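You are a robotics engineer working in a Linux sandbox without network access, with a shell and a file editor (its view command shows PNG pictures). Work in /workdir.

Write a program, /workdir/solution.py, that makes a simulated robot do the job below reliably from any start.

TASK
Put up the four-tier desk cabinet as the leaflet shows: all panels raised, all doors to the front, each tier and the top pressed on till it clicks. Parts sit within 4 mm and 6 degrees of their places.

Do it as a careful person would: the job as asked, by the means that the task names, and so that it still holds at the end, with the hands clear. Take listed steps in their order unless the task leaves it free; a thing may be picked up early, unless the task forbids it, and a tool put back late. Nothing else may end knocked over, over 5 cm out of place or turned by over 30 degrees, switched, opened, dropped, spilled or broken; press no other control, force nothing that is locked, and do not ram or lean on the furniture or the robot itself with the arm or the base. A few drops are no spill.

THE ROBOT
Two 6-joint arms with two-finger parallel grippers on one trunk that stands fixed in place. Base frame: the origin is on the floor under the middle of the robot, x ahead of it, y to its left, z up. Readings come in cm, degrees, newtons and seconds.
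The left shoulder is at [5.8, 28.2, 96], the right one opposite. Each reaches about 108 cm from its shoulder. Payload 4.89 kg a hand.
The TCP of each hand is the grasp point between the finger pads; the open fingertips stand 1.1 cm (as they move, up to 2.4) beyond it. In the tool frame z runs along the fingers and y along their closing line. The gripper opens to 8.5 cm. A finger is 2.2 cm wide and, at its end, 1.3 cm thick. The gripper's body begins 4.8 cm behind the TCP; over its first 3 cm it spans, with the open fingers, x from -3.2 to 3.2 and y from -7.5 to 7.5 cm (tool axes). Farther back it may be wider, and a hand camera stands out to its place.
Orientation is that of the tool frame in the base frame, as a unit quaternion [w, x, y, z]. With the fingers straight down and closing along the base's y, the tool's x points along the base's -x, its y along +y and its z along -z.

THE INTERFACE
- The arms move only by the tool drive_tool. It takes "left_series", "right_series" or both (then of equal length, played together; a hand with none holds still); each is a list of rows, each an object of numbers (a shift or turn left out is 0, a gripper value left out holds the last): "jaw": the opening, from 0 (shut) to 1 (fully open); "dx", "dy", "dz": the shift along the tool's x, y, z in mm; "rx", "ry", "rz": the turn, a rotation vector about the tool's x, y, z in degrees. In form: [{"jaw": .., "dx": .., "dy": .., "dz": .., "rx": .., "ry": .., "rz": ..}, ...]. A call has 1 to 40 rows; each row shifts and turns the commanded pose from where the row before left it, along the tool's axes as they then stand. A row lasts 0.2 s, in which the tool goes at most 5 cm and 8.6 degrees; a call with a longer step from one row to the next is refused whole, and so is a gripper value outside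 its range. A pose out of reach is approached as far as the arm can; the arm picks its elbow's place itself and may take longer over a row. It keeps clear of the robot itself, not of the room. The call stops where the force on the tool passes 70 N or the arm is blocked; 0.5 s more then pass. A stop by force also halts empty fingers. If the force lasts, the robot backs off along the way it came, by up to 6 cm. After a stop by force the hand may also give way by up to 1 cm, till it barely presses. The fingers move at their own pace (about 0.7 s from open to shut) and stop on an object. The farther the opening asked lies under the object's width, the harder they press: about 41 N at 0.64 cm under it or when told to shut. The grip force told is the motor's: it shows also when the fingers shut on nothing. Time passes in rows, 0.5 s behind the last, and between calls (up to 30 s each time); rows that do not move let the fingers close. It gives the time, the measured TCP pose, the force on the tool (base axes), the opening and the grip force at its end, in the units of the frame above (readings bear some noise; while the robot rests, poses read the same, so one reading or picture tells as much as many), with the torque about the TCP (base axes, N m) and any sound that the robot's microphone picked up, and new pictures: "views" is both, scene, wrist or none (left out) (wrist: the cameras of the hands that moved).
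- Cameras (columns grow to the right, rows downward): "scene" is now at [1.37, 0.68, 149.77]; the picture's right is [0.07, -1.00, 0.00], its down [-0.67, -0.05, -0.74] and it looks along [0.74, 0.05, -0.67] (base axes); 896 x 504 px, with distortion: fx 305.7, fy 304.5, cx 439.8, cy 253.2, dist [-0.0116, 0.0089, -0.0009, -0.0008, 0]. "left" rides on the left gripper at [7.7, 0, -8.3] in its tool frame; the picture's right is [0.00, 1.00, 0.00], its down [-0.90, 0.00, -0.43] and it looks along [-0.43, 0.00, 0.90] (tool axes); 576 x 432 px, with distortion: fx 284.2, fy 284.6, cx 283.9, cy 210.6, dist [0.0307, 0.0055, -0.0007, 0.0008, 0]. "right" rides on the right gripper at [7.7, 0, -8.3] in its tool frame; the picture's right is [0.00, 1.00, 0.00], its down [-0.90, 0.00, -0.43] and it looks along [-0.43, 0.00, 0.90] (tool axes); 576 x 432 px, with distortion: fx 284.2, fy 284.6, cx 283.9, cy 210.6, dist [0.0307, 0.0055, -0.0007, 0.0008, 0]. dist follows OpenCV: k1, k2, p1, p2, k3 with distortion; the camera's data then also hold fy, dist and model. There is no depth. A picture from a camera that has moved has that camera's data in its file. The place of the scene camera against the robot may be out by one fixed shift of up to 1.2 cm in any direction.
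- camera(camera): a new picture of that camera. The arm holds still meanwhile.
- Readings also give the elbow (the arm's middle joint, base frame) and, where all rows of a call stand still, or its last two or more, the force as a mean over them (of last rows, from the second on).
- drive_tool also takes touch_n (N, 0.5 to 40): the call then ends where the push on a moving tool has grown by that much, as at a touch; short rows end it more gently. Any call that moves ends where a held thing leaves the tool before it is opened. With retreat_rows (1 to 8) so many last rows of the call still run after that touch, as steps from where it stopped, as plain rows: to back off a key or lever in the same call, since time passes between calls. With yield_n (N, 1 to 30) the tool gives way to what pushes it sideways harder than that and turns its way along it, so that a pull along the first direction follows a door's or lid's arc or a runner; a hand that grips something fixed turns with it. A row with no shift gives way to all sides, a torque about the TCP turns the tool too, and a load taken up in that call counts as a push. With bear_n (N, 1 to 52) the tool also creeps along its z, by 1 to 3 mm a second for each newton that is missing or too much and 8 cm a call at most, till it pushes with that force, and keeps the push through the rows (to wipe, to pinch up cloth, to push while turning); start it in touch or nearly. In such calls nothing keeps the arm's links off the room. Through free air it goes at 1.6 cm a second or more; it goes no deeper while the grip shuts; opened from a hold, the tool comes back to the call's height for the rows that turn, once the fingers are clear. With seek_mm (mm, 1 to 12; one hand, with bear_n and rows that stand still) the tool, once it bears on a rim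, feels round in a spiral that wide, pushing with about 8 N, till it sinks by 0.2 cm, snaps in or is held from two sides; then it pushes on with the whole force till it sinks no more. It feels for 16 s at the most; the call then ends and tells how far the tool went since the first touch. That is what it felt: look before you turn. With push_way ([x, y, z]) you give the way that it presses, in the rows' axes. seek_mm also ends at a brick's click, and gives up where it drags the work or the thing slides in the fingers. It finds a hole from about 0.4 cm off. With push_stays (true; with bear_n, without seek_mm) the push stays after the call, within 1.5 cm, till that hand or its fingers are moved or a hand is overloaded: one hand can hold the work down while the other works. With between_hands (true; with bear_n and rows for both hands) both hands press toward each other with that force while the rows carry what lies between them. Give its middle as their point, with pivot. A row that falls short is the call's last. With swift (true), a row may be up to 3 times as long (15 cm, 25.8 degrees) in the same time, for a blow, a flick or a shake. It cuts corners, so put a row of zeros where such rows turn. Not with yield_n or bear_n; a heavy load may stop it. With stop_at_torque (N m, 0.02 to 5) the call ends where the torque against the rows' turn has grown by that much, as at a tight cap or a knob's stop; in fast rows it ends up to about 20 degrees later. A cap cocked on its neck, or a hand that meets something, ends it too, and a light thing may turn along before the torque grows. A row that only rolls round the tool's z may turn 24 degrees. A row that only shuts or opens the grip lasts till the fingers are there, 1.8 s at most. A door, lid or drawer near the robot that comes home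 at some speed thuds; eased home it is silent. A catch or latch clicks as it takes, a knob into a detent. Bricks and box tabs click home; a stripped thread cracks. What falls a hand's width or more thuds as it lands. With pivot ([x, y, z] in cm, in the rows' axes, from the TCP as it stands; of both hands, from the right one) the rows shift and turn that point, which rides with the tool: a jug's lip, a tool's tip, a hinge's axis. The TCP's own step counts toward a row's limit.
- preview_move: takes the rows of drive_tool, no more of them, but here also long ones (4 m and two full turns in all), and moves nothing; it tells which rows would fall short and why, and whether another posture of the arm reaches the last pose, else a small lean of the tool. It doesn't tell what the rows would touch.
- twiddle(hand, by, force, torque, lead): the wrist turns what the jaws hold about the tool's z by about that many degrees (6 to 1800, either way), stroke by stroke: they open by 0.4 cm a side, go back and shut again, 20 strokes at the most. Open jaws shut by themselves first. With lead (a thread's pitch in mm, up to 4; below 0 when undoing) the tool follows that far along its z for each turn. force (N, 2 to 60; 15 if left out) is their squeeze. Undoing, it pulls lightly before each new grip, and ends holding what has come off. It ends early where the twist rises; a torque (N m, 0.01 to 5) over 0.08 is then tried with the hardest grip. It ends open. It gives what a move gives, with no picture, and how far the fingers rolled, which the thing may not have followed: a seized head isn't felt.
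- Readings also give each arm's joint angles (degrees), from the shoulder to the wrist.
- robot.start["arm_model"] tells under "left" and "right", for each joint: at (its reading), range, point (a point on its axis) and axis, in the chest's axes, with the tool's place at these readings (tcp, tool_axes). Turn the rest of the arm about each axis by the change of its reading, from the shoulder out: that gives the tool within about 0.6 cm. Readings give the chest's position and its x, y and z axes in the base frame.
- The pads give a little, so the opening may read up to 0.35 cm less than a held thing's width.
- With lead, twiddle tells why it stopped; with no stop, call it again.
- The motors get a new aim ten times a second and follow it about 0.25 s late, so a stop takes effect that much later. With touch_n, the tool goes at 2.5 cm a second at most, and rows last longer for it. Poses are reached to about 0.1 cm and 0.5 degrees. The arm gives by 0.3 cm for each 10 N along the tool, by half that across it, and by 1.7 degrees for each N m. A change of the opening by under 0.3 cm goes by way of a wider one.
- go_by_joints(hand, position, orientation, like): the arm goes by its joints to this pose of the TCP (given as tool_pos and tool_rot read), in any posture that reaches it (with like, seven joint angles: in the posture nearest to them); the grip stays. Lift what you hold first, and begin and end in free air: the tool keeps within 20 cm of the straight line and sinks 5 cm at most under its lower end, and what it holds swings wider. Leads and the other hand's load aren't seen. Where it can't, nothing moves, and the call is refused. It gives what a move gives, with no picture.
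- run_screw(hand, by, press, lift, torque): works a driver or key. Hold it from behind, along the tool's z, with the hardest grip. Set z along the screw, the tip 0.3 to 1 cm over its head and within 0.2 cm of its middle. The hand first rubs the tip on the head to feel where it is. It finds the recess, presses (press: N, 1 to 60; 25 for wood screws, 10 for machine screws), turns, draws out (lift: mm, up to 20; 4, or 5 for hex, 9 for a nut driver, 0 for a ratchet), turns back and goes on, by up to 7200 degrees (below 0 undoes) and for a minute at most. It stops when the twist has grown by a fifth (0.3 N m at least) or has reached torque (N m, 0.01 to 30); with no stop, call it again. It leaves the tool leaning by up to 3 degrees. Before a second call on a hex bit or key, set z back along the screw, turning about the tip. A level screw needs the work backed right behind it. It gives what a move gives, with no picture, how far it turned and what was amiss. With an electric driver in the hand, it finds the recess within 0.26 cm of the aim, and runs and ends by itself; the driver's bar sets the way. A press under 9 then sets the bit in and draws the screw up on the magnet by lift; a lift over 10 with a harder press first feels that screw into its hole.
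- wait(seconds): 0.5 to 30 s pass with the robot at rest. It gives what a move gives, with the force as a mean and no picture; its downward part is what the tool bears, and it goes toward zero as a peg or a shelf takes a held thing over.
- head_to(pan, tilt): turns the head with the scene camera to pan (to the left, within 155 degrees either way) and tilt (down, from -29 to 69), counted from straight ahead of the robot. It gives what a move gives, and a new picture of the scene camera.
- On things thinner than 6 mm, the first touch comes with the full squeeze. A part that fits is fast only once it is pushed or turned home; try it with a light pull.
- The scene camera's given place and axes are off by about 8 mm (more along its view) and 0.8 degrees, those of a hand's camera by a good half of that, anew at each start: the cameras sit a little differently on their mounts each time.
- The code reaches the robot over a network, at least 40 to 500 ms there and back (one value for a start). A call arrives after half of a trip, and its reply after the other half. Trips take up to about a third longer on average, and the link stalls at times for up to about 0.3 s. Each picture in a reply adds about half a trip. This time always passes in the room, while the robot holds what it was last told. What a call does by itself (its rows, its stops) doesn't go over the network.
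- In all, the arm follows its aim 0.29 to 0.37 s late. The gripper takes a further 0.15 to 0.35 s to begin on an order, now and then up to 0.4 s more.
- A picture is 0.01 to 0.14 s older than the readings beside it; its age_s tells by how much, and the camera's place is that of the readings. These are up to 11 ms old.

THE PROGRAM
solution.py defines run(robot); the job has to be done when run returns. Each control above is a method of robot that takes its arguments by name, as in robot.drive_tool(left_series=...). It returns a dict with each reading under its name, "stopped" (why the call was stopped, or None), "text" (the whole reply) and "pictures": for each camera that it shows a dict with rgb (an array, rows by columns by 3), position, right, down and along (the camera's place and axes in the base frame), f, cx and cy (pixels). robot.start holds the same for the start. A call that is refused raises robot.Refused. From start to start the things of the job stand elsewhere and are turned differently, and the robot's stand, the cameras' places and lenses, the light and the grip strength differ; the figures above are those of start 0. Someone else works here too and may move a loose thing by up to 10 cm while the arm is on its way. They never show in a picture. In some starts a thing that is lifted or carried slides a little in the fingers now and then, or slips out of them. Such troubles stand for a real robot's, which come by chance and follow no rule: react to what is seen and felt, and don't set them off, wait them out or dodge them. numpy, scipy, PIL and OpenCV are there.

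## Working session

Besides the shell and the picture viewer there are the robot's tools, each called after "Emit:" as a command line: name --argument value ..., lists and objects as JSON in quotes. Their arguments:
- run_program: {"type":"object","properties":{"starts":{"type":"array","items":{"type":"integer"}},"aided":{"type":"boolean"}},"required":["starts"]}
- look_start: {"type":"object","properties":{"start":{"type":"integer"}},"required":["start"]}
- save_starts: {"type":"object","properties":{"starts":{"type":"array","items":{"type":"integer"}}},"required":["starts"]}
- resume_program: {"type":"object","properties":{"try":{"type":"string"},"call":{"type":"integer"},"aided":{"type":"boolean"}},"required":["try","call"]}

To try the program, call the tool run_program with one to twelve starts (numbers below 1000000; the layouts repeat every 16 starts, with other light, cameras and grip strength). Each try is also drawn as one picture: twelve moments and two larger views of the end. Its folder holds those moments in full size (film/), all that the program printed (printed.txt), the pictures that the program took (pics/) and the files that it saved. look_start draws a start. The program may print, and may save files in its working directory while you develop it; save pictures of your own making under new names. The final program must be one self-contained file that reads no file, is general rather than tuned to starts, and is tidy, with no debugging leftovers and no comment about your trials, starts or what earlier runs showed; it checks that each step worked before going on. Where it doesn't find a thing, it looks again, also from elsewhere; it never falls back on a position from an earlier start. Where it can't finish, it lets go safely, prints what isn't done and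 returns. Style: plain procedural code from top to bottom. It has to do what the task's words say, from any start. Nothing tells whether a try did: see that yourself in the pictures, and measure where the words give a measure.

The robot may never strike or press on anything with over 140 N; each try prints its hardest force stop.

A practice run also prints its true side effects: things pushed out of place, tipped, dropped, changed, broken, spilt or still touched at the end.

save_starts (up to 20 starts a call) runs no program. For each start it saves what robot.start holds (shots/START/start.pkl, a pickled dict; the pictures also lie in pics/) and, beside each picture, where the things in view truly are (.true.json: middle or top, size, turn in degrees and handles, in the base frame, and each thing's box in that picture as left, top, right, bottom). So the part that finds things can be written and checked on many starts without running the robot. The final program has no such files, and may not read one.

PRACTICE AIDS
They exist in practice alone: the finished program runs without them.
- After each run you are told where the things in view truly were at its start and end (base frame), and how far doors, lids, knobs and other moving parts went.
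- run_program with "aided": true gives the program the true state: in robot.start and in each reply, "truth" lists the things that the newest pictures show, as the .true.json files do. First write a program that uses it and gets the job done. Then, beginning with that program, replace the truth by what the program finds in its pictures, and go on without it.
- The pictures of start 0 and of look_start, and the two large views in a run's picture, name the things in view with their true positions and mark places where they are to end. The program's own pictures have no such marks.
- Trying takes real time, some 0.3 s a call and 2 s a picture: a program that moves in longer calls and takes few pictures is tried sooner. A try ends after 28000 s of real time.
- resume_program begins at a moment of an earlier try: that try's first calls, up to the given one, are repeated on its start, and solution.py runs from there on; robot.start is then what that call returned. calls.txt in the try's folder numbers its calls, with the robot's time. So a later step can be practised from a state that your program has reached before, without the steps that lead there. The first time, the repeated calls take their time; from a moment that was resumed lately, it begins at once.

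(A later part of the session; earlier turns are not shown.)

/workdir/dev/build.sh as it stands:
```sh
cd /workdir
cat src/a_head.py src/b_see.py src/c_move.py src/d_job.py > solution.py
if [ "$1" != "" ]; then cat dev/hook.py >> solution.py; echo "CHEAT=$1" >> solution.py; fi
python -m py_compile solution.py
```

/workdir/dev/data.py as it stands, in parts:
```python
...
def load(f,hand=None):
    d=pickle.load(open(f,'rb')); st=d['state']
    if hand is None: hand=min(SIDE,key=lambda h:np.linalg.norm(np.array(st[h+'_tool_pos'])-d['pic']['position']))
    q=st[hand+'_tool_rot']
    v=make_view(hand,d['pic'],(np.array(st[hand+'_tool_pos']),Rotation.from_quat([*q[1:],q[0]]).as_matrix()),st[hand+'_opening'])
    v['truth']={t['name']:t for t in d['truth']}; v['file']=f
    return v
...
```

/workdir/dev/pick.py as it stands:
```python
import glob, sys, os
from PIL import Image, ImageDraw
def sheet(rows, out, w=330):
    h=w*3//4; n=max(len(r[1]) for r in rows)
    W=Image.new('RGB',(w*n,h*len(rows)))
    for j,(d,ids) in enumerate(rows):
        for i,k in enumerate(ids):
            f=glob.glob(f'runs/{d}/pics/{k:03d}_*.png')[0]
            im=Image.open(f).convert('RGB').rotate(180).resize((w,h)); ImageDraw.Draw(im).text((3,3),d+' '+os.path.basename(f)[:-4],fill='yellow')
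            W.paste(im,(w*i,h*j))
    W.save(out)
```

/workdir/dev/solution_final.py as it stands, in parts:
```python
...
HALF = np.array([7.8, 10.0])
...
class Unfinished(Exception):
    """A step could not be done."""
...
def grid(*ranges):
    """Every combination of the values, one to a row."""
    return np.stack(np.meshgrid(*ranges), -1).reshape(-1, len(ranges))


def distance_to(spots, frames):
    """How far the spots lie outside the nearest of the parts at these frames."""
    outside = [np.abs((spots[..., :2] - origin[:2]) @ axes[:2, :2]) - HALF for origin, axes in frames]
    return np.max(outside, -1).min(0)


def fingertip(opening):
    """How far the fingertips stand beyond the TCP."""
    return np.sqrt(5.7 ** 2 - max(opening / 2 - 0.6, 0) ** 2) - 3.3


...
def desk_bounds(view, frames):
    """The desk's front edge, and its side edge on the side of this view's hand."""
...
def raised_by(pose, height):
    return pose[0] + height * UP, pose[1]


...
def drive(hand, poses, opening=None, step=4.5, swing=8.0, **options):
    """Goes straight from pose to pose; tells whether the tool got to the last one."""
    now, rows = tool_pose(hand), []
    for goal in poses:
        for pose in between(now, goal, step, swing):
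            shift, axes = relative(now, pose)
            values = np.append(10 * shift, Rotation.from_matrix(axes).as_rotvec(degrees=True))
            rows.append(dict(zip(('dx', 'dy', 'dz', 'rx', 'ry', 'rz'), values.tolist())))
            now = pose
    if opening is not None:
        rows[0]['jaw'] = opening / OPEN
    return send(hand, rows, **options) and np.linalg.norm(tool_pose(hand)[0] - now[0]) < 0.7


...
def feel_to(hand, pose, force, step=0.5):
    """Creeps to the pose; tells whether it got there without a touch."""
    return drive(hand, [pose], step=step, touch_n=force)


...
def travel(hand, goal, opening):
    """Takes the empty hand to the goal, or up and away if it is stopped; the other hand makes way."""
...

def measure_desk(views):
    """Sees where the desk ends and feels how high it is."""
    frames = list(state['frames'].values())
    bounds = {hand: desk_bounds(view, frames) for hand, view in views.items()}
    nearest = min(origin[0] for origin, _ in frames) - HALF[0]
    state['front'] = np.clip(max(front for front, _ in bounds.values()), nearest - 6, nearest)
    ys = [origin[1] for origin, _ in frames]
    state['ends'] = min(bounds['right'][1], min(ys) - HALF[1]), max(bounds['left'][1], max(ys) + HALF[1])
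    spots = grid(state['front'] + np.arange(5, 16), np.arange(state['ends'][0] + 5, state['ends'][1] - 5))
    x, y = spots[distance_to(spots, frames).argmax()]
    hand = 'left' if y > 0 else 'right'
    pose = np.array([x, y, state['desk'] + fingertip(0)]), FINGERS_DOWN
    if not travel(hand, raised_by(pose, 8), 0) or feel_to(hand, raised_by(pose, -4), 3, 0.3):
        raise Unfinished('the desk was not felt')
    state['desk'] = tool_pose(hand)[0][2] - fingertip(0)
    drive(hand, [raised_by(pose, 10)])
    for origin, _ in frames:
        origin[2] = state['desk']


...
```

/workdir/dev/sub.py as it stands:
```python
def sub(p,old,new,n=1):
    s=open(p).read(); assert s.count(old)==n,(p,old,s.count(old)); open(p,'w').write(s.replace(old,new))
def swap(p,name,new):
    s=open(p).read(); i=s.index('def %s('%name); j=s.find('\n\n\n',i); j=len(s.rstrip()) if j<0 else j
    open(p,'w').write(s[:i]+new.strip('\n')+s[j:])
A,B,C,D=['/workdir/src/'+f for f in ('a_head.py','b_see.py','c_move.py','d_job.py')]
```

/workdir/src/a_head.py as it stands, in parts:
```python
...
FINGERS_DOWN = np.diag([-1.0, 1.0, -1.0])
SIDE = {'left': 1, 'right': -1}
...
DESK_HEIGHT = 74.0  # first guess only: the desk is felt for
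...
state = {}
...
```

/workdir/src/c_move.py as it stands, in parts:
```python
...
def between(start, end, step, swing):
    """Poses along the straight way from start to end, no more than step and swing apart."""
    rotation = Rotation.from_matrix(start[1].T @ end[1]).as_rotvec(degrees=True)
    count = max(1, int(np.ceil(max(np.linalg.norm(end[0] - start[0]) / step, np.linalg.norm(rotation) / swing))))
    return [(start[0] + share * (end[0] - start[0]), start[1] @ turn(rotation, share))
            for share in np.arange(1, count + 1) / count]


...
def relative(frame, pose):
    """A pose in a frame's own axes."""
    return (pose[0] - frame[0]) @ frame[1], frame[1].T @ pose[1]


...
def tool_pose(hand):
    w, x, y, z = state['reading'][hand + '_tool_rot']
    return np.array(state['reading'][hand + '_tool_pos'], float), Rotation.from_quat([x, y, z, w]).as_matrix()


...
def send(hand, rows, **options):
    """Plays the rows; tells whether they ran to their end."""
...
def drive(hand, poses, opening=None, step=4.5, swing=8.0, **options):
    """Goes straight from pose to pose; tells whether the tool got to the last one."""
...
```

```bash
cd /workdir; cat src/a_head.py src/b_see.py src/c_move.py src/d_job.py > solution.py; cat >> solution.py <<'E'

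np.set_printoptions(precision=2, suppress=True)
def run(robot):
    state.update(robot=robot, reading=robot.start, desk=DESK_HEIGHT, clicks=0, frames={})
    def report(tag, hand, cmd):
        m = tool_pose(hand)
        print(tag, hand[0], 'pos', m[0] - cmd[0], 'rot', Rotation.from_matrix(m[1] @ cmd[1].T).as_rotvec(degrees=True), state['reading']['stopped'] or '')
    for hand, s in SIDE.items():
        cmd = tool_pose(hand)
        for goal in ([52, 46, 110], [67.7, 20, 113.7], [66, 50, 85], [66, 50, 91], [70, 22, 93], [52, 46, 110], [74, 14, 92]):
            goal = np.array(goal) * [1, s, 1.], FINGERS_DOWN
            rows = []
            for pose in between(cmd, goal, 4.5, 8) + [goal]:
                shift, axes = relative(cmd, pose)
                rows.append(dict(zip(('dx', 'dy', 'dz', 'rx', 'ry', 'rz'), np.append(10 * shift, Rotation.from_matrix(axes).as_rotvec(degrees=True)).tolist())))
                cmd = pose
            send(hand, rows); report('move', hand, cmd)
        send(hand, [{}]); report('rest', hand, cmd)
        drive(hand, [(np.array([52., 46 * s, 110]), FINGERS_DOWN)])
E
python -m py_compile solution.py
```

```text
(no output)
```

Emit:
resume_program --try "034_start70013" --call 1

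```text
start 70013: the program ran to its end; ended at 45 s after 18 calls; force stops 0; side effects: none; picture: runs/036_start70013/film.png
truly, at the start (base frame, cm): white desk tier middle [78.0, 0.4, 75.2], turned -105.0 degrees; blue desk tier middle [71.3, 25.4, 75.2], turned -90.0 degrees; green desk tier middle [72.0, -23.7, 75.2], turned -95.0 degrees; pink desk tier middle [92.7, 27.4, 75.2], turned -111.0 degrees; desk cabinet top middle [92.2, -25.2, 75.3], turned -77.0 degrees; blue desk tier right door middle [67.6, 21.4, 75.3], turned to -0.0 degrees (shut 0.0, open 95.0); blue desk tier door frame middle [67.2, 25.4, 75.2], turned to -0.0 degrees (shut 0.0, open 90.0); blue desk tier right side panel middle [71.3, 19.2, 75.8], turned to -0.0 degrees (shut 0.0, open 90.0); blue desk tier left door middle [67.6, 29.5, 75.3], turned to -0.0 degrees (shut 0.0, open 95.0); blue desk tier left side panel middle [71.3, 31.7, 75.8], turned to -0.0 degrees (shut 0.0, open 90.0); blue desk tier back panel middle [75.1, 25.4, 75.2], turned to -0.0 degrees (shut 0.0, open 90.0); green desk tier left door middle [68.6, -19.4, 75.3], turned to -0.0 degrees (shut 0.0, open 95.0); green desk tier door frame middle [67.9, -23.4, 75.2], turned to -0.0 degrees (shut 0.0, open 90.0); green desk tier left side panel middle [72.5, -17.5, 75.8], turned to -0.0 degrees (shut 0.0, open 90.0); green desk tier right door middle [68.0, -27.4, 75.3], turned to -0.0 degrees (shut 0.0, open 95.0); green desk tier right side panel middle [71.5, -29.9, 75.8], turned to -0.0 degrees (shut 0.0, open 90.0)
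truly, at the end (base frame, cm): white desk tier middle [78.0, 0.4, 75.2], turned -105.0 degrees; blue desk tier middle [71.3, 25.4, 75.2], turned -90.0 degrees; green desk tier middle [72.0, -23.7, 75.2], turned -95.0 degrees; pink desk tier middle [92.7, 27.4, 75.2], turned -111.0 degrees; desk cabinet top middle [92.2, -25.2, 75.3], turned -77.0 degrees; blue desk tier left door middle [67.6, 29.5, 75.3], turned to -0.0 degrees (shut 0.0, open 95.0); blue desk tier left side panel middle [71.3, 31.7, 75.8], turned to -0.0 degrees (shut 0.0, open 90.0); green desk tier right side panel middle [71.5, -29.9, 75.8], turned to -0.0 degrees (shut 0.0, open 90.0); green desk tier right door middle [68.0, -27.4, 75.3], turned to -0.0 degrees (shut 0.0, open 95.0); blue desk tier door frame middle [67.2, 25.4, 75.2], turned to -0.0 degrees (shut 0.0, open 90.0); green desk tier door frame middle [67.9, -23.4, 75.2], turned to -0.0 degrees (shut 0.0, open 90.0)
truly, parts that move: blue desk tier right door turns from 0 (shut) to 95 (open) degrees: -0 at the start, -0 to -0 on the way, -0 at the end; blue desk tier door frame turns from 0 (shut) to 90 (open) degrees: -0 at the start, -0 to -0 on the way, -0 at the end; blue desk tier right side panel turns from 0 (shut) to 90 (open) degrees: -0 at the start, -0 to -0 on the way, -0 at the end; blue desk tier left door turns from 0 (shut) to 95 (open) degrees: -0 at the start, -0 to -0 on the way, -0 at the end; blue desk tier left side panel turns from 0 (shut) to 90 (open) degrees: -0 at the start, -0 to -0 on the way, -0 at the end; blue desk tier back panel turns from 0 (shut) to 90 (open) degrees: -0 at the start, -0 to -0 on the way, -0 at the end; green desk tier left door turns from 0 (shut) to 95 (open) degrees: -0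 at the start, -0 to -0 on the way, -0 at the end; green desk tier door frame turns from 0 (shut) to 90 (open) degrees: -0 at the start, -0 to -0 on the way, -0 at the end
move l pos [0.07 0.22 0.3 ] rot [-0.11  0.    0.  ] 
move l pos [-0.16  0.28  0.14] rot [0.   0.11 0.  ] 
move l pos [-0.09  0.38 -0.25] rot [0. 0. 0.] 
move l pos [-0.12  0.13  0.14] rot [0. 0. 0.] 
move l pos [-0.07  0.    0.14] rot [0. 0. 0.] 
move l pos [ 0.17 -0.08  0.14] rot [-0.11  0.    0.  ] 
move l pos [-0.07 -0.21 -0.16] rot [0. 0. 0.] 
rest l pos [-0.06 -0.18 -0.14] rot [0. 0. 0.] 
move r pos [ 0.01  0.05 -0.01] rot [0. 0. 0.] 
move r pos [-0.16  0.28 -0.26] rot [0. 0. 0.] 
move r pos [-0.04  0.07 -0.21] rot [0.11 0.   0.  ] 
move r pos [-0.03 -0.11 -0.01] rot [0. 0. 0.] 
move r pos [-0.51 -0.23 -0.36] rot [0. 0. 0.] 
move r pos [-0.45 -0.23 -0.12] rot [0.11 0.   0.  ] 
move r pos [-0.36  0.32 -0.06] rot [0.   0.11 0.  ] 
rest r pos [-0.37  0.33 -0.03] rot [0. 0. 0.]
```

```bash
cd /workdir; cp dev/solution_final.py solution.py; grep -h -o "stopped in.*" runs/02[45]_*/log.txt | sed 's/row [0-9]*//; s/(.* hand)//' | sort | uniq -c | sort -rn | head
```

```text
     58 stopped in  : the force on the tool changed by as much as was asked; the commanded pose now lies on the row's lin
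     38 stopped in  : the force on the tool changed by as much as was asked; the commanded pose now lies on the row's li
     31 stopped in  : the force on the tool changed by as much as was asked; the commanded pose now lies on the row's line
      9 stopped in  : the held thing left the tool; the commanded pose is now the measured one
```

```bash
cd /workdir; echo takes $(cat runs/02[45]_*/log.txt | grep -c -- "-> take True") failed $(cat runs/02[45]_*/log.txt | grep -c -- "-> take False"); grep -B6 -- "-> take False" runs/02[45]_*/log.txt | cut -c1-170 | head -30; python - <<'E'
import glob, json, os
for d in sorted(glob.glob('/workdir/runs/034_*')):
    P=[]
    for f in sorted(glob.glob(f'{d}/pics/*.json')):
        j=json.load(open(f)); b=os.path.basename(f); P.append((b[:3]+b[4],round(j['position'][2])))
    ev=[]
    for i in range(12,len(P)-1):
        # far view: 44 cm off a part, then a close one of the same hand
        if P[i][1] in (115,116,123,130,131,137,138) and (P[i-1][1]<90 or P[i-2][1]<90 or P[i-3][1]<90) and P[i+1][1]<P[i][1]-10 and int(P[i][0][:3])-int(P[i-1][0][:3])>=5 and int(P[i][0][:3])-int(P[i-1][0][:3])<10:
            ev.append(' '.join('%s:%d'%p for p in P[i-3:i+2]))
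    print(os.path.basename(d),len(P),ev)
E
```

```text
takes 405 failed 2
runs/025_start21/log.txt-783 take right [ 99.27 -16.99  76.71 179.09] 8.0 8.5 4
runs/025_start21/log.txt-783    #357 r 4  [ 99.23 -17.08  80.72] F [0.0, -0.5, -0.1] op 8.5
runs/025_start21/log.txt-785    #358 r 9 {'touch_n': 6} [ 99.35 -16.89  76.71] F [0.1, 0.6, 0.3] op 8.5
runs/025_start21/log.txt-788    #359 r 1  [ 99.31 -16.84  77.5 ] F [-2.4, 0.3, 11.5] op 0.02
runs/025_start21/log.txt-790    #360 r 1  [ 99.28 -16.84  77.47] F [-0.1, -0.3, -1.1] op 8.48
runs/025_start21/log.txt-793    #361 r 1  [ 99.32 -17.05  79.93] F [-0.2, 0.8, -0.3] op 8.48
runs/025_start21/log.txt:794  -> take False
--
runs/025_start25/log.txt-878    #385 r 13  [ 90.95 -27.11  81.66] F [-1.9, 0.4, 0.4] op 3.45
runs/025_start25/log.txt-882    #386 r 8 {'touch_n': 6} [ 91.2  -26.79  77.85] F [-0.9, -0.3, 0.9] op 3.45
runs/025_start25/log.txt-884    #387 r 1  [ 91.31 -27.02  77.64] F [-0.7, 0.7, 0.0] op 3.45
runs/025_start25/log.txt-885    #388 r 1  [ 91.3  -27.01  77.64] F [0.6, 0.3, -0.2] op 0.01
runs/025_start25/log.txt-887    #389 r 1  [ 91.3  -27.02  77.64] F [-0.4, -0.2, 0.0] op 3.4
runs/025_start25/log.txt-889    #390 r 1  [ 91.28 -27.05  81.71] F [0.2, 0.3, -0.7] op 3.4
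runs/025_start25/log.txt:890  -> take False
034_start70003 73 ['303r:99 309r:86 311r:105 317r:115 319r:99', '418l:113 420l:99 424l:87 430l:115 432l:99']
034_start70004 59 []
034_start70005 65 ['403r:96 407r:82 409r:116 415r:115 417r:99']
034_start70006 60 []
034_start70007 59 []
034_start70008 59 []
034_start70010 59 []
034_start70011 59 []
034_start70013 5 []
034_start70015 79 ['298r:99 304r:86 306r:105 313r:115 315r:99', '408l:115 411l:99 416l:86 421l:115 423l:99', '429l:99 433l:86 435l:113 441l:115 443l:99']
```

```bash
cd /workdir; python - <<'E'
exec(open('dev/sub.py').read())
sub(C, "np.linalg.norm(tool_pose(hand)[0] - now[0]) < 0.7", "np.linalg.norm(tool_pose(hand)[0] - now[0]) < 1.5")
import re
for p in (B,C,D):
    if 'def measure_desk' in open(p).read(): P=p
swap(P,'measure_desk','''def see_desk(views):
    """Sees where the desk ends."""
    frames = list(state['frames'].values())
    bounds = {hand: desk_bounds(view, frames) for hand, view in views.items()}
    nearest = min(origin[0] for origin, _ in frames) - HALF[0]
    state['front'] = np.clip(max(front for front, _ in bounds.values()), nearest - 6, nearest)
    ys = [origin[1] for origin, _ in frames]
    state['ends'] = min(bounds['right'][1], min(ys) - HALF[1]), max(bounds['left'][1], max(ys) + HALF[1])


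def feel_desk():
    """Feels how high the desk is, at the freest spot where a finger finds it."""
    frames = list(state['frames'].values())
    spots = grid(state['front'] + np.arange(5, 16), np.arange(state['ends'][0] + 5, state['ends'][1] - 5))
    for _ in range(4):
        x, y = spots[distance_to(spots, frames).argmax()]
        hand = 'left' if y > 0 else 'right'
        pose = np.array([x, y, state['desk'] + fingertip(0)]), FINGERS_DOWN
        if travel(hand, raised_by(pose, 8), 0):
            touched = not feel_to(hand, raised_by(pose, -4), 3, 0.3)
            height = tool_pose(hand)[0][2] - fingertip(0)
            drive(hand, [raised_by(pose, 10)])
            if touched:
                state['desk'] = height
                for origin, _ in frames:
                    origin[2] = height
                return
        spots = spots[np.abs(spots[:, 1] - y) > 4]
    raise Unfinished('the desk was not felt')
''')
sub(P,"            measure_desk(views)\n","            see_desk(views)\n            feel_desk()\n")
E
sh dev/build.sh; diff dev/solution_final.py solution.py; awk 'length>120' solution.py | wc -l; grep -n measure_desk dev/*.py | grep -v solution_ | head; python - <<'E'
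exec(open('dev/pick.py').read())
sheet([('034_start70003',[309,311,317,420,424,430]),('034_start70015',[304,306,313,411,416,421]),('034_start70015',[433,435,441,443]),('034_start70005',[403,407,409,415])],'pics/m1.png')
E
```

```text
522c522
<     return send(hand, rows, **options) and np.linalg.norm(tool_pose(hand)[0] - now[0]) < 0.7
---
>     return send(hand, rows, **options) and np.linalg.norm(tool_pose(hand)[0] - now[0]) < 1.5
668,669c668,669
< def measure_desk(views):
<     """Sees where the desk ends and feels how high it is."""
---
> def see_desk(views):
>     """Sees where the desk ends."""
675a676,680
> 
> 
> def feel_desk():
>     """Feels how high the desk is, at the freest spot where a finger finds it."""
>     frames = list(state['frames'].values())
677,685c682,696
<     x, y = spots[distance_to(spots, frames).argmax()]
<     hand = 'left' if y > 0 else 'right'
<     pose = np.array([x, y, state['desk'] + fingertip(0)]), FINGERS_DOWN
<     if not travel(hand, raised_by(pose, 8), 0) or feel_to(hand, raised_by(pose, -4), 3, 0.3):
<         raise Unfinished('the desk was not felt')
<     state['desk'] = tool_pose(hand)[0][2] - fingertip(0)
<     drive(hand, [raised_by(pose, 10)])
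<     for origin, _ in frames:
<         origin[2] = state['desk']
---
>     for _ in range(4):
>         x, y = spots[distance_to(spots, frames).argmax()]
>         hand = 'left' if y > 0 else 'right'
>         pose = np.array([x, y, state['desk'] + fingertip(0)]), FINGERS_DOWN
>         if travel(hand, raised_by(pose, 8), 0):
>             touched = not feel_to(hand, raised_by(pose, -4), 3, 0.3)
>             height = tool_pose(hand)[0][2] - fingertip(0)
>             drive(hand, [raised_by(pose, 10)])
>             if touched:
>                 state['desk'] = height
>                 for origin, _ in frames:
>                     origin[2] = height
>                 return
>         spots = spots[np.abs(spots[:, 1] - y) > 4]
>     raise Unfinished('the desk was not felt')
710c721,722
<             measure_desk(views)
---
>             see_desk(views)
>             feel_desk()
0
dev/d_job_014.py:51:def measure_desk(views):
dev/d_job_014.py:94:            measure_desk(views)
```

View /workdir/pics/m1.png

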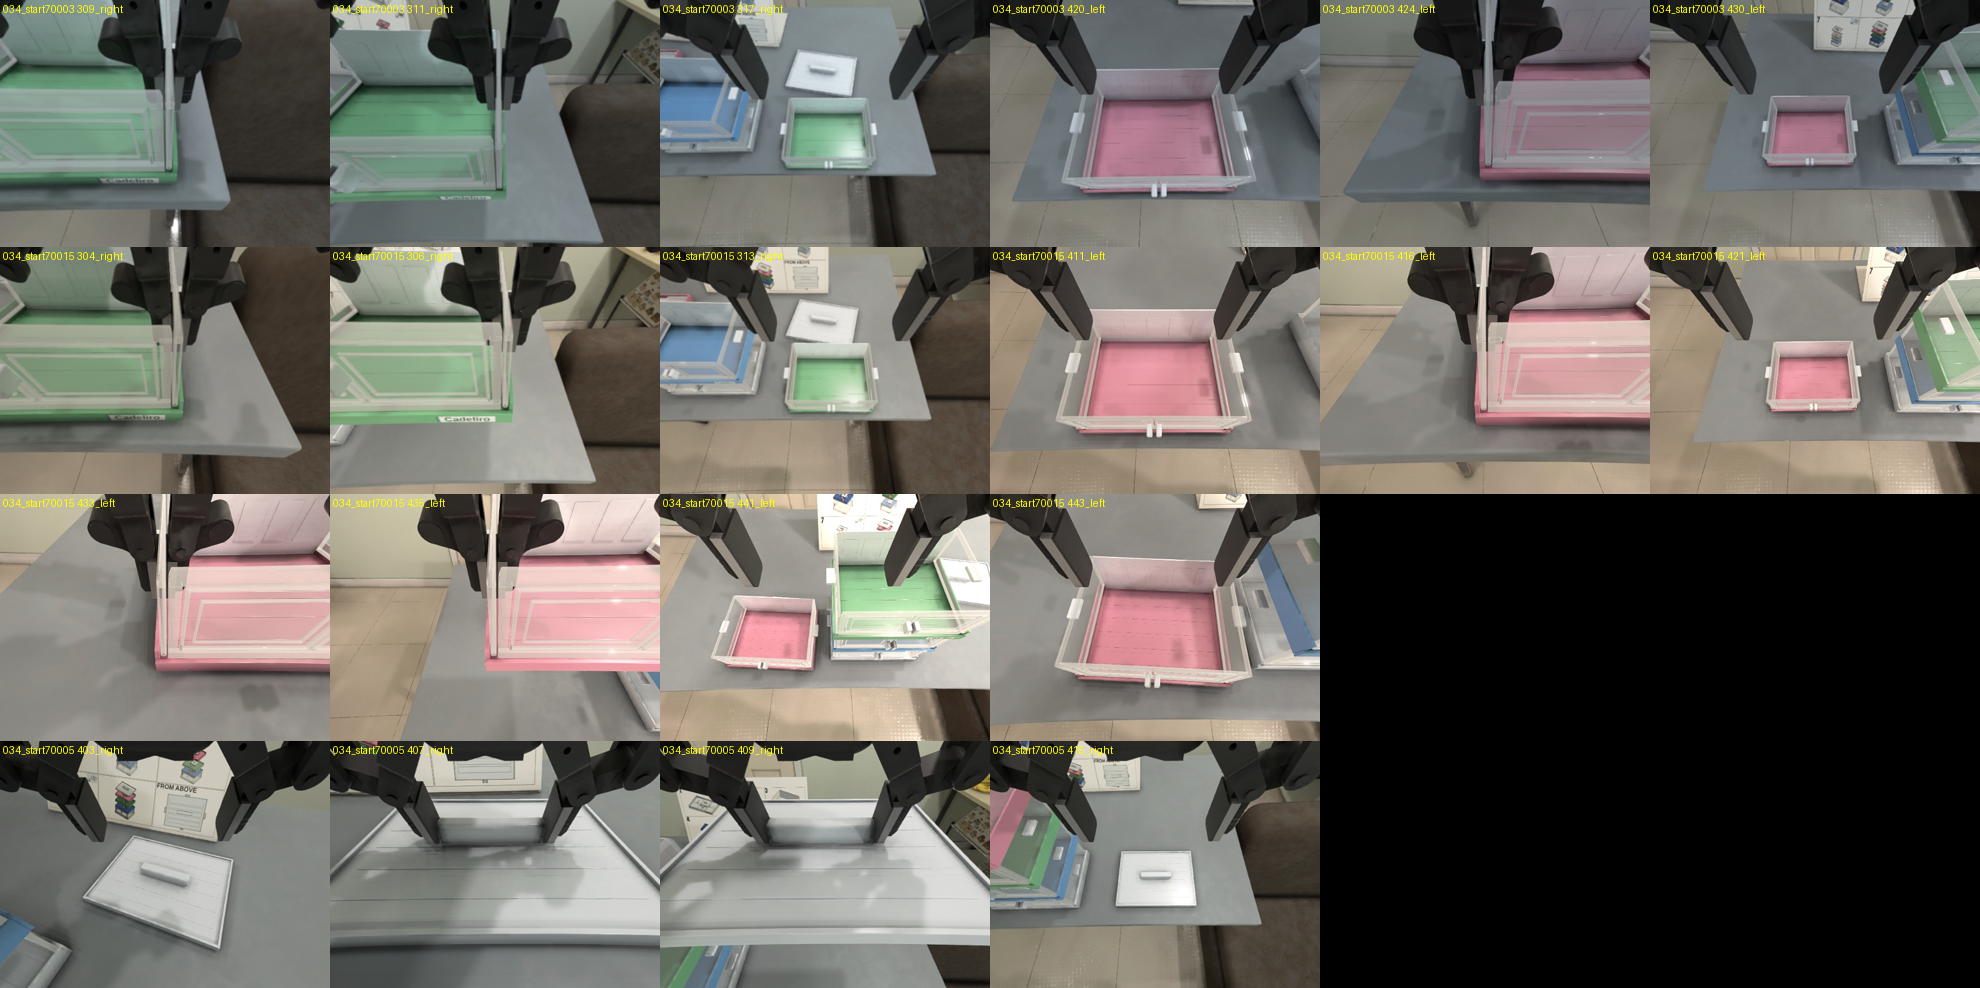

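```bash
cd /workdir; cp dev/solution_final.py dev/solution_034.py; cp solution.py dev/solution_final.py
```

```text
(no output)
```

Emit:
run_program --starts '[70013,41000,41001,41002,41004,41005,41006,41007,41008,41009,41010,41011]' --aided false

```text
start 70013: the program ran to its end; ended at 872 s after 380 calls; force stops 0; side effects: none; picture: runs/037_start70013/film.png
truly, at the start (base frame, cm): white desk tier middle [78.0, 0.4, 75.2], turned -105.0 degrees; blue desk tier middle [71.3, 25.4, 75.2], turned -90.0 degrees; green desk tier middle [72.0, -23.7, 75.2], turned -95.0 degrees; pink desk tier middle [92.7, 27.4, 75.2], turned -111.0 degrees; desk cabinet top middle [92.2, -25.2, 75.3], turned -77.0 degrees; blue desk tier right door middle [67.6, 21.4, 75.3], turned to -0.0 degrees (shut 0.0, open 95.0); blue desk tier door frame middle [67.2, 25.4, 75.2], turned to -0.0 degrees (shut 0.0, open 90.0); blue desk tier right side panel middle [71.3, 19.2, 75.8], turned to -0.0 degrees (shut 0.0, open 90.0); blue desk tier left door middle [67.6, 29.5, 75.3], turned to -0.0 degrees (shut 0.0, open 95.0); blue desk tier left side panel middle [71.3, 31.7, 75.8], turned to -0.0 degrees (shut 0.0, open 90.0); blue desk tier back panel middle [75.1, 25.4, 75.2], turned to -0.0 degrees (shut 0.0, open 90.0); green desk tier left door middle [68.6, -19.4, 75.3], turned to -0.0 degrees (shut 0.0, open 95.0); green desk tier door frame middle [67.9, -23.4, 75.2], turned to -0.0 degrees (shut 0.0, open 90.0); green desk tier left side panel middle [72.5, -17.5, 75.8], turned to -0.0 degrees (shut 0.0, open 90.0); green desk tier right door middle [68.0, -27.4, 75.3], turned to -0.0 degrees (shut 0.0, open 95.0); green desk tier right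 side panel middle [71.5, -29.9, 75.8], turned to -0.0 degrees (shut 0.0, open 90.0)
truly, at the end (base frame, cm): white desk tier middle [75.4, 0.3, 75.2], turned -90.0 degrees; blue desk tier middle [75.4, 0.3, 82.8], turned -90.0 degrees; green desk tier middle [75.4, 0.3, 90.4], turned -89.0 degrees; pink desk tier middle [75.4, 0.3, 98.0], turned -90.0 degrees; desk cabinet top middle [75.4, 0.3, 105.7], turned -90.0 degrees; pink desk tier left side panel middle [75.3, 9.8, 101.7], turned to 90.0 degrees (shut 0.0, open 90.0); pink desk tier right side panel middle [75.5, -9.1, 101.7], turned to 90.0 degrees (shut 0.0, open 90.0)
truly, parts that move: blue desk tier right door turns from 0 (shut) to 95 (open) degrees: -0 at the start, -0 to -0 on the way, 0 at the end; blue desk tier door frame turns from 0 (shut) to 90 (open) degrees: -0 at the start, -0 to 90 on the way, 90 at the end; blue desk tier right side panel turns from 0 (shut) to 90 (open) degrees: -0 at the start, -0 to 90 on the way, 90 at the end; blue desk tier left door turns from 0 (shut) to 95 (open) degrees: -0 at the start, -0 to -0 on the way, 0 at the end; blue desk tier left side panel turns from 0 (shut) to 90 (open) degrees: -0 at the start, -0 to 90 on the way, 90 at the end; blue desk tier back panel turns from 0 (shut) to 90 (open) degrees: -0 at the start, -0 to 90 on the way, 90 at the end; green desk tier left door turns from 0 (shut) to 95 (open) degrees: -0 at the start, -0 to -0 on the way, 0 at the end; green desk tier door frame turns from 0 (shut) to 90 (open) degrees: -0 at the start, -0 to 90 on the way, 90 at the end
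The cabinet is up.

start 41000: the program ran to its end; ended at 937 s after 390 calls; force stops 0; side effects: none; picture: runs/037_start41000/film.png
truly, at the start (base frame, cm): white desk tier middle [76.8, -3.7, 75.2], turned -95.0 degrees; blue desk tier middle [77.6, 21.2, 75.2], turned -90.0 degrees; green desk tier middle [77.6, -26.8, 75.2], turned -92.0 degrees; pink desk tier middle [96.3, 18.0, 75.2], turned -89.0 degrees; desk cabinet top middle [95.7, -25.4, 75.3], turned -90.0 degrees; blue desk tier left door middle [73.9, 25.3, 75.3], turned to -0.0 degrees (shut 0.0, open 95.0); blue desk tier left side panel middle [77.6, 27.5, 75.8], turned to -0.0 degrees (shut 0.0, open 90.0); blue desk tier door frame middle [73.5, 21.2, 75.2], turned to -0.0 degrees (shut 0.0, open 90.0); blue desk tier right door middle [73.8, 17.2, 75.3], turned to -0.0 degrees (shut 0.0, open 95.0); blue desk tier back panel middle [81.4, 21.2, 75.2], turned to -0.0 degrees (shut 0.0, open 90.0); blue desk tier right side panel middle [77.5, 15.0, 75.8], turned to -0.0 degrees (shut 0.0, open 90.0); green desk tier right door middle [73.8, -30.7, 75.3], turned to -0.0 degrees (shut 0.0, open 95.0); green desk tier door frame middle [73.5, -26.6, 75.2], turned to -0.0 degrees (shut 0.0, open 90.0); green desk tier right side panel middle [77.5, -33.0, 75.8], turned to -0.0 degrees (shut 0.0, open 90.0); green desk tier left door middle [74.1, -22.6, 75.3], turned to -0.0 degrees (shut 0.0, open 95.0); green desk tier left side panel middle [77.8, -20.5, 75.8], turned to -0.0 degrees (shut 0.0, open 90.0)
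truly, at the end (base frame, cm): white desk tier middle [77.1, -4.0, 75.2], turned -90.0 degrees; blue desk tier middle [77.1, -4.0, 82.8], turned -90.0 degrees; green desk tier middle [77.1, -4.0, 90.4], turned -90.0 degrees; pink desk tier middle [77.1, -4.0, 98.0], turned -89.0 degrees; desk cabinet top middle [77.1, -4.0, 105.7], turned -89.0 degrees; pink desk tier right side panel middle [77.2, -13.5, 101.7], turned to 90.0 degrees (shut 0.0, open 90.0); pink desk tier right door middle [69.9, -8.2, 101.5], turned to 0.0 degrees (shut 0.0, open 95.0); green desk tier right side panel middle [77.2, -13.5, 94.1], turned to 90.0 degrees (shut 0.0, open 90.0); green desk tier right door middle [69.8, -8.1, 93.9], turned to 0.0 degrees (shut 0.0, open 95.0)
truly, parts that move: blue desk tier left door turns from 0 (shut) to 95 (open) degrees: -0 at the start, -0 to -0 on the way, 0 at the end; blue desk tier left side panel turns from 0 (shut) to 90 (open) degrees: -0 at the start, -0 to 90 on the way, 90 at the end; blue desk tier door frame turns from 0 (shut) to 90 (open) degrees: -0 at the start, -0 to 90 on the way, 90 at the end; blue desk tier right door turns from 0 (shut) to 95 (open) degrees: -0 at the start, -0 to -0 on the way, 0 at the end; blue desk tier back panel turns from 0 (shut) to 90 (open) degrees: -0 at the start, -0 to 90 on the way, 90 at the end; blue desk tier right side panel turns from 0 (shut) to 90 (open) degrees: -0 at the start, -0 to 90 on the way, 90 at the end; green desk tier right door turns from 0 (shut) to 95 (open) degrees: -0 at the start, -0 to -0 on the way, 0 at the end; green desk tier door frame turns from 0 (shut) to 90 (open) degrees: -0 at the start, -0 to 90 on the way, 90 at the end
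The cabinet is up.

start 41001: the program ran to its end; ended at 986 s after 387 calls; force stops 0; side effects: none; picture: runs/037_start41001/film.png
truly, at the start (base frame, cm): white desk tier middle [78.3, 0.4, 75.2], turned -71.0 degrees; blue desk tier middle [72.8, 24.3, 75.2], turned -89.0 degrees; green desk tier middle [73.8, -23.4, 75.2], turned -90.0 degrees; pink desk tier middle [92.5, 25.6, 75.2], turned -100.0 degrees; desk cabinet top middle [91.2, -26.5, 75.3], turned -91.0 degrees; green desk tier right door middle [70.0, -27.4, 75.3], turned to -0.0 degrees (shut 0.0, open 95.0); green desk tier door frame middle [69.7, -23.4, 75.2], turned to -0.0 degrees (shut 0.0, open 90.0); green desk tier right side panel middle [73.7, -29.7, 75.8], turned to -0.0 degrees (shut 0.0, open 90.0); green desk tier left door middle [70.1, -19.4, 75.3], turned to -0.0 degrees (shut 0.0, open 95.0); green desk tier left side panel middle [73.8, -17.2, 75.8], turned to -0.0 degrees (shut 0.0, open 90.0); green desk tier back panel middle [77.6, -23.5, 75.2], turned to -0.0 degrees (shut 0.0, open 90.0); blue desk tier door frame middle [68.7, 24.3, 75.2], turned to -0.0 degrees (shut 0.0, open 90.0); blue desk tier right door middle [69.1, 20.2, 75.3], turned to -0.0 degrees (shut 0.0, open 95.0); blue desk tier left door middle [69.0, 28.3, 75.3], turned to -0.0 degrees (shut 0.0, open 95.0); blue desk tier right side panel middle [72.9, 18.1, 75.8], turned to -0.0 degrees (shut 0.0, open 90.0); blue desk tier left side panel middle [72.7, 30.6, 75.8], turned to -0.0 degrees (shut 0.0, open 90.0)
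truly, at the end (base frame, cm): white desk tier middle [76.0, 0.2, 75.2], turned -90.0 degrees; blue desk tier middle [76.0, 0.2, 82.8], turned -90.0 degrees; green desk tier middle [76.0, 0.2, 90.4], turned -90.0 degrees; pink desk tier middle [76.0, 0.2, 98.0], turned -90.0 degrees; desk cabinet top middle [76.0, 0.2, 105.7], turned -90.0 degrees; pink desk tier left side panel middle [76.0, 9.6, 101.7], turned to 90.0 degrees (shut 0.0, open 90.0); pink desk tier right side panel middle [75.9, -9.3, 101.7], turned to 90.0 degrees (shut 0.0, open 90.0)
truly, parts that move: green desk tier right door turns from 0 (shut) to 95 (open) degrees: -0 at the start, -0 to -0 on the way, 0 at the end; green desk tier door frame turns from 0 (shut) to 90 (open) degrees: -0 at the start, -0 to 90 on the way, 90 at the end; green desk tier right side panel turns from 0 (shut) to 90 (open) degrees: -0 at the start, -0 to 90 on the way, 90 at the end; green desk tier left door turns from 0 (shut) to 95 (open) degrees: -0 at the start, -0 to -0 on the way, 0 at the end; green desk tier left side panel turns from 0 (shut) to 90 (open) degrees: -0 at the start, -0 to 90 on the way, 90 at the end; green desk tier back panel turns from 0 (shut) to 90 (open) degrees: -0 at the start, -0 to 90 on the way, 90 at the end; blue desk tier door frame turns from 0 (shut) to 90 (open) degrees: -0 at the start, -0 to 90 on the way, 90 at the end; blue desk tier right door turns from 0 (shut) to 95 (open) degrees: -0 at the start, -0 to -0 on the way, 0 at the end
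The cabinet is up.

start 41002: the program ran to its end; ended at 892 s after 413 calls; force stops 0; side effects: none; picture: runs/037_start41002/film.png
truly, at the start (base frame, cm): white desk tier middle [78.5, -0.7, 75.2], turned -95.0 degrees; blue desk tier middle [73.6, 25.5, 75.2], turned -94.0 degrees; green desk tier middle [73.1, -23.6, 75.2], turned -86.0 degrees; pink desk tier middle [92.6, 24.7, 75.2], turned -95.0 degrees; desk cabinet top middle [91.3, -23.3, 75.3], turned -89.0 degrees; blue desk tier left door middle [70.2, 29.7, 75.3], turned to -0.0 degrees (shut 0.0, open 95.0); blue desk tier left side panel middle [74.0, 31.7, 75.8], turned to -0.0 degrees (shut 0.0, open 90.0); blue desk tier door frame middle [69.5, 25.8, 75.2], turned to -0.0 degrees (shut 0.0, open 90.0); green desk tier right door middle [69.7, -27.9, 75.3], turned to -0.0 degrees (shut 0.0, open 95.0); blue desk tier right door middle [69.6, 21.7, 75.3], turned to -0.0 degrees (shut 0.0, open 95.0); green desk tier door frame middle [69.0, -23.9, 75.2], turned to -0.0 degrees (shut 0.0, open 90.0); green desk tier right side panel middle [73.5, -29.8, 75.8], turned to -0.0 degrees (shut 0.0, open 90.0); blue desk tier right side panel middle [73.1, 19.2, 75.8], turned to -0.0 degrees (shut 0.0, open 90.0); blue desk tier back panel middle [77.4, 25.2, 75.2], turned to -0.0 degrees (shut 0.0, open 90.0); green desk tier left door middle [69.1, -19.8, 75.3], turned to -0.0 degrees (shut 0.0, open 95.0); green desk tier left side panel middle [72.7, -17.4, 75.8], turned to -0.0 degrees (shut 0.0, open 90.0)
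truly, at the end (base frame, cm): white desk tier middle [76.2, -1.0, 75.2], turned -90.0 degrees; blue desk tier middle [76.2, -1.0, 82.8], turned -90.0 degrees; green desk tier middle [76.2, -1.0, 90.4], turned -90.0 degrees; pink desk tier middle [76.2, -1.0, 98.0], turned -91.0 degrees; desk cabinet top middle [76.2, -1.0, 105.7], turned -90.0 degrees; pink desk tier right side panel middle [76.1, -10.5, 101.7], turned to 90.0 degrees (shut 0.0, open 90.0)
truly, parts that move: blue desk tier left door turns from 0 (shut) to 95 (open) degrees: -0 at the start, -0 to -0 on the way, 0 at the end; blue desk tier left side panel turns from 0 (shut) to 90 (open) degrees: -0 at the start, -0 to 90 on the way, 90 at the end; blue desk tier door frame turns from 0 (shut) to 90 (open) degrees: -0 at the start, -0 to 90 on the way, 90 at the end; green desk tier right door turns from 0 (shut) to 95 (open) degrees: -0 at the start, -0 to -0 on the way, 0 at the end; blue desk tier right door turns from 0 (shut) to 95 (open) degrees: -0 at the start, -0 to -0 on the way, 0 at the end; green desk tier door frame turns from 0 (shut) to 90 (open) degrees: -0 at the start, -0 to 90 on the way, 90 at the end; green desk tier right side panel turns from 0 (shut) to 90 (open) degrees: -0 at the start, -0 to 90 on the way, 90 at the end; blue desk tier right side panel turns from 0 (shut) to 90 (open) degrees: -0 at the start, -0 to 90 on the way, 90 at the end
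The cabinet is up.

start 41004: the program ran to its end; ended at 871 s after 383 calls; force stops 0; side effects: none; picture: runs/037_start41004/film.png
truly, at the start (base frame, cm): white desk tier middle [76.0, -10.5, 75.2], turned -91.0 degrees; blue desk tier middle [73.5, 12.8, 75.2], turned -86.0 degrees; green desk tier middle [72.6, -33.5, 75.2], turned -93.0 degrees; pink desk tier middle [93.4, 19.1, 75.2], turned -76.0 degrees; desk cabinet top middle [92.8, -36.2, 75.3], turned -104.0 degrees; green desk tier door frame middle [68.4, -33.3, 75.2], turned to -0.0 degrees (shut 0.0, open 90.0); green desk tier left door middle [69.1, -29.3, 75.3], turned to -0.0 degrees (shut 0.0, open 95.0); green desk tier right door middle [68.7, -37.4, 75.3], turned to -0.0 degrees (shut 0.0, open 95.0); blue desk tier left door middle [69.6, 16.5, 75.3], turned to -0.0 degrees (shut 0.0, open 95.0); green desk tier left side panel middle [72.9, -27.3, 75.8], turned to -0.0 degrees (shut 0.0, open 90.0); blue desk tier door frame middle [69.4, 12.5, 75.2], turned to -0.0 degrees (shut 0.0, open 90.0); green desk tier right side panel middle [72.2, -39.8, 75.8], turned to -0.0 degrees (shut 0.0, open 90.0); blue desk tier left side panel middle [73.1, 19.0, 75.8], turned to -0.0 degrees (shut 0.0, open 90.0); blue desk tier right door middle [70.1, 8.5, 75.3], turned to -0.0 degrees (shut 0.0, open 95.0); green desk tier back panel middle [76.4, -33.7, 75.2], turned to -0.0 degrees (shut 0.0, open 90.0); white desk tier right door middle [72.2, -14.4, 75.3], turned to -0.0 degrees (shut 0.0, open 95.0)
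truly, at the end (base frame, cm): white desk tier middle [73.3, -10.7, 75.2], turned -90.0 degrees; blue desk tier middle [73.3, -10.7, 82.8], turned -90.0 degrees; green desk tier middle [73.3, -10.7, 90.4], turned -90.0 degrees; pink desk tier middle [73.3, -10.7, 98.0], turned -90.0 degrees; desk cabinet top middle [73.3, -10.7, 105.7], turned -90.0 degrees; pink desk tier right side panel middle [73.3, -20.1, 101.7], turned to 90.0 degrees (shut 0.0, open 90.0); pink desk tier right door middle [66.0, -14.7, 101.5], turned to 0.0 degrees (shut 0.0, open 95.0); green desk tier right side panel middle [73.3, -20.1, 94.1], turned to 90.0 degrees (shut 0.0, open 90.0); green desk tier right door middle [66.0, -14.7, 93.9], turned to 0.0 degrees (shut 0.0, open 95.0); pink desk tier door frame middle [66.1, -10.6, 101.1], turned to 90.0 degrees (shut 0.0, open 90.0); blue desk tier right side panel middle [73.3, -20.1, 86.5], turned to 90.0 degrees (shut 0.0, open 90.0); green desk tier door frame middle [66.1, -10.7, 93.5], turned to 90.0 degrees (shut 0.0, open 90.0); blue desk tier right door middle [66.0, -14.7, 86.3], turned to 0.0 degrees (shut 0.0, open 95.0); pink desk tier left door middle [66.1, -6.6, 101.5], turned to 0.0 degrees (shut 0.0, open 95.0); green desk tier left door middle [66.0, -6.7, 93.9], turned to 0.0 degrees (shut 0.0, open 95.0); blue desk tier door frame middle [66.1, -10.7, 85.9], turned to 90.0 degrees (shut 0.0, open 90.0)
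truly, parts that move: green desk tier door frame turns from 0 (shut) to 90 (open) degrees: -0 at the start, -0 to 90 on the way, 90 at the end; green desk tier left door turns from 0 (shut) to 95 (open) degrees: -0 at the start, -0 to -0 on the way, 0 at the end; green desk tier right door turns from 0 (shut) to 95 (open) degrees: -0 at the start, -0 to -0 on the way, 0 at the end; blue desk tier left door turns from 0 (shut) to 95 (open) degrees: -0 at the start, -0 to -0 on the way, -0 at the end; green desk tier left side panel turns from 0 (shut) to 90 (open) degrees: -0 at the start, -0 to 90 on the way, 90 at the end; blue desk tier door frame turns from 0 (shut) to 90 (open) degrees: -0 at the start, -0 to 90 on the way, 90 at the end; green desk tier right side panel turns from 0 (shut) to 90 (open) degrees: -0 at the start, -0 to 90 on the way, 90 at the end; blue desk tier left side panel turns from 0 (shut) to 90 (open) degrees: -0 at the start, -0 to 90 on the way, 90 at the end
The cabinet is up.

start 41005: the program ran to its end; ended at 835 s after 395 calls; force stops 0; side effects: none; picture: runs/037_start41005/film.png
truly, at the start (base frame, cm): white desk tier middle [78.0, 0.4, 75.2], turned -105.0 degrees; blue desk tier middle [71.3, 25.4, 75.2], turned -90.0 degrees; green desk tier middle [72.0, -23.7, 75.2], turned -95.0 degrees; pink desk tier middle [92.7, 27.4, 75.2], turned -111.0 degrees; desk cabinet top middle [92.2, -25.2, 75.3], turned -77.0 degrees; green desk tier right side panel middle [71.5, -29.9, 75.8], turned to -0.0 degrees (shut 0.0, open 90.0); green desk tier right door middle [68.0, -27.4, 75.3], turned to -0.0 degrees (shut 0.0, open 95.0); green desk tier door frame middle [67.9, -23.4, 75.2],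 turned to -0.0 degrees (shut 0.0, open 90.0); green desk tier left door middle [68.6, -19.4, 75.3], turned to -0.0 degrees (shut 0.0, open 95.0); green desk tier back panel middle [75.8, -24.0, 75.2], turned to -0.0 degrees (shut 0.0, open 90.0); blue desk tier left side panel middle [71.3, 31.7, 75.8], turned to -0.0 degrees (shut 0.0, open 90.0); blue desk tier left door middle [67.6, 29.5, 75.3], turned to -0.0 degrees (shut 0.0, open 95.0); green desk tier left side panel middle [72.5, -17.5, 75.8], turned to -0.0 degrees (shut 0.0, open 90.0); blue desk tier door frame middle [67.2, 25.4, 75.2], turned to -0.0 degrees (shut 0.0, open 90.0); blue desk tier right door middle [67.6, 21.4, 75.3], turned to -0.0 degrees (shut 0.0, open 95.0); blue desk tier back panel middle [75.1, 25.4, 75.2], turned to -0.0 degrees (shut 0.0, open 90.0)
truly, at the end (base frame, cm): white desk tier middle [75.6, 0.5, 75.2], turned -90.0 degrees; blue desk tier middle [75.6, 0.5, 82.8], turned -90.0 degrees; green desk tier middle [75.6, 0.5, 90.4], turned -90.0 degrees; pink desk tier middle [75.6, 0.5, 98.0], turned -89.0 degrees; desk cabinet top middle [75.6, 0.5, 105.7], turned -89.0 degrees; pink desk tier left side panel middle [75.5, 10.0, 101.7], turned to 90.0 degrees (shut 0.0, open 90.0)
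truly, parts that move: green desk tier right side panel turns from 0 (shut) to 90 (open) degrees: -0 at the start, -0 to 90 on the way, 90 at the end; green desk tier right door turns from 0 (shut) to 95 (open) degrees: -0 at the start, -0 to -0 on the way, 0 at the end; green desk tier door frame turns from 0 (shut) to 90 (open) degrees: -0 at the start, -0 to 90 on the way, 90 at the end; green desk tier left door turns from 0 (shut) to 95 (open) degrees: -0 at the start, -0 to -0 on the way, 0 at the end; green desk tier back panel turns from 0 (shut) to 90 (open) degrees: -0 at the start, -0 to 90 on the way, 90 at the end; blue desk tier left side panel turns from 0 (shut) to 90 (open) degrees: -0 at the start, -0 to 90 on the way, 90 at the end; blue desk tier left door turns from 0 (shut) to 95 (open) degrees: -0 at the start, -0 to -0 on the way, 0 at the end; green desk tier left side panel turns from 0 (shut) to 90 (open) degrees: -0 at the start, -0 to 90 on the way, 90 at the end
The cabinet is up.

start 41006: the program ran to its end; ended at 992 s after 400 calls; force stops 0; side effects: none; picture: runs/037_start41006/film.png
truly, at the start (base frame, cm): white desk tier middle [78.4, 6.8, 75.2], turned -93.0 degrees; blue desk tier middle [76.2, 30.0, 75.2], turned -91.0 degrees; green desk tier middle [77.1, -17.1, 75.2], turned -84.0 degrees; pink desk tier middle [98.7, 23.2, 75.2], turned -95.0 degrees; desk cabinet top middle [98.1, -20.8, 75.3], turned -89.0 degrees; green desk tier right door middle [73.9, -21.5, 75.3], turned to -0.0 degrees (shut 0.0, open 95.0); green desk tier door frame middle [73.0, -17.5, 75.2], turned to -0.0 degrees (shut 0.0, open 90.0); green desk tier left door middle [73.0, -13.5, 75.3], turned to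 -0.0 degrees (shut 0.0, open 95.0); green desk tier right side panel middle [77.8, -23.3, 75.8], turned to -0.0 degrees (shut 0.0, open 90.0); blue desk tier door frame middle [72.1, 30.1, 75.2], turned to -0.0 degrees (shut 0.0, open 90.0); blue desk tier left door middle [72.6, 34.1, 75.3], turned to -0.0 degrees (shut 0.0, open 95.0); blue desk tier right door middle [72.4, 26.1, 75.3], turned to -0.0 degrees (shut 0.0, open 95.0); green desk tier left side panel middle [76.5, -10.9, 75.8], turned to -0.0 degrees (shut 0.0, open 90.0); blue desk tier left side panel middle [76.4, 36.2, 75.8], turned to -0.0 degrees (shut 0.0, open 90.0); blue desk tier right side panel middle [76.1, 23.8, 75.8], turned to -0.0 degrees (shut 0.0, open 90.0); green desk tier back panel middle [80.9, -16.7, 75.2], turned to -0.0 degrees (shut 0.0, open 90.0)
truly, at the end (base frame, cm): white desk tier middle [78.2, 6.9, 75.2], turned -90.0 degrees; blue desk tier middle [78.2, 6.9, 82.8], turned -90.0 degrees; green desk tier middle [78.2, 6.9, 90.4], turned -90.0 degrees; pink desk tier middle [78.2, 6.9, 98.0], turned -90.0 degrees; desk cabinet top middle [78.2, 6.9, 105.7], turned -90.0 degrees; pink desk tier left side panel middle [78.2, 16.3, 101.7], turned to 90.0 degrees (shut 0.0, open 90.0); pink desk tier left door middle [70.9, 10.9, 101.5], turned to 0.0 degrees (shut 0.0, open 95.0); green desk tier left side panel middle [78.1, 16.3, 94.1], turned to 90.0 degrees (shut 0.0, open 90.0); green desk tier left door middle [70.9, 10.9, 93.9], turned to 0.0 degrees (shut 0.0, open 95.0); pink desk tier door frame middle [71.0, 6.9, 101.1], turned to 90.0 degrees (shut 0.0, open 90.0)
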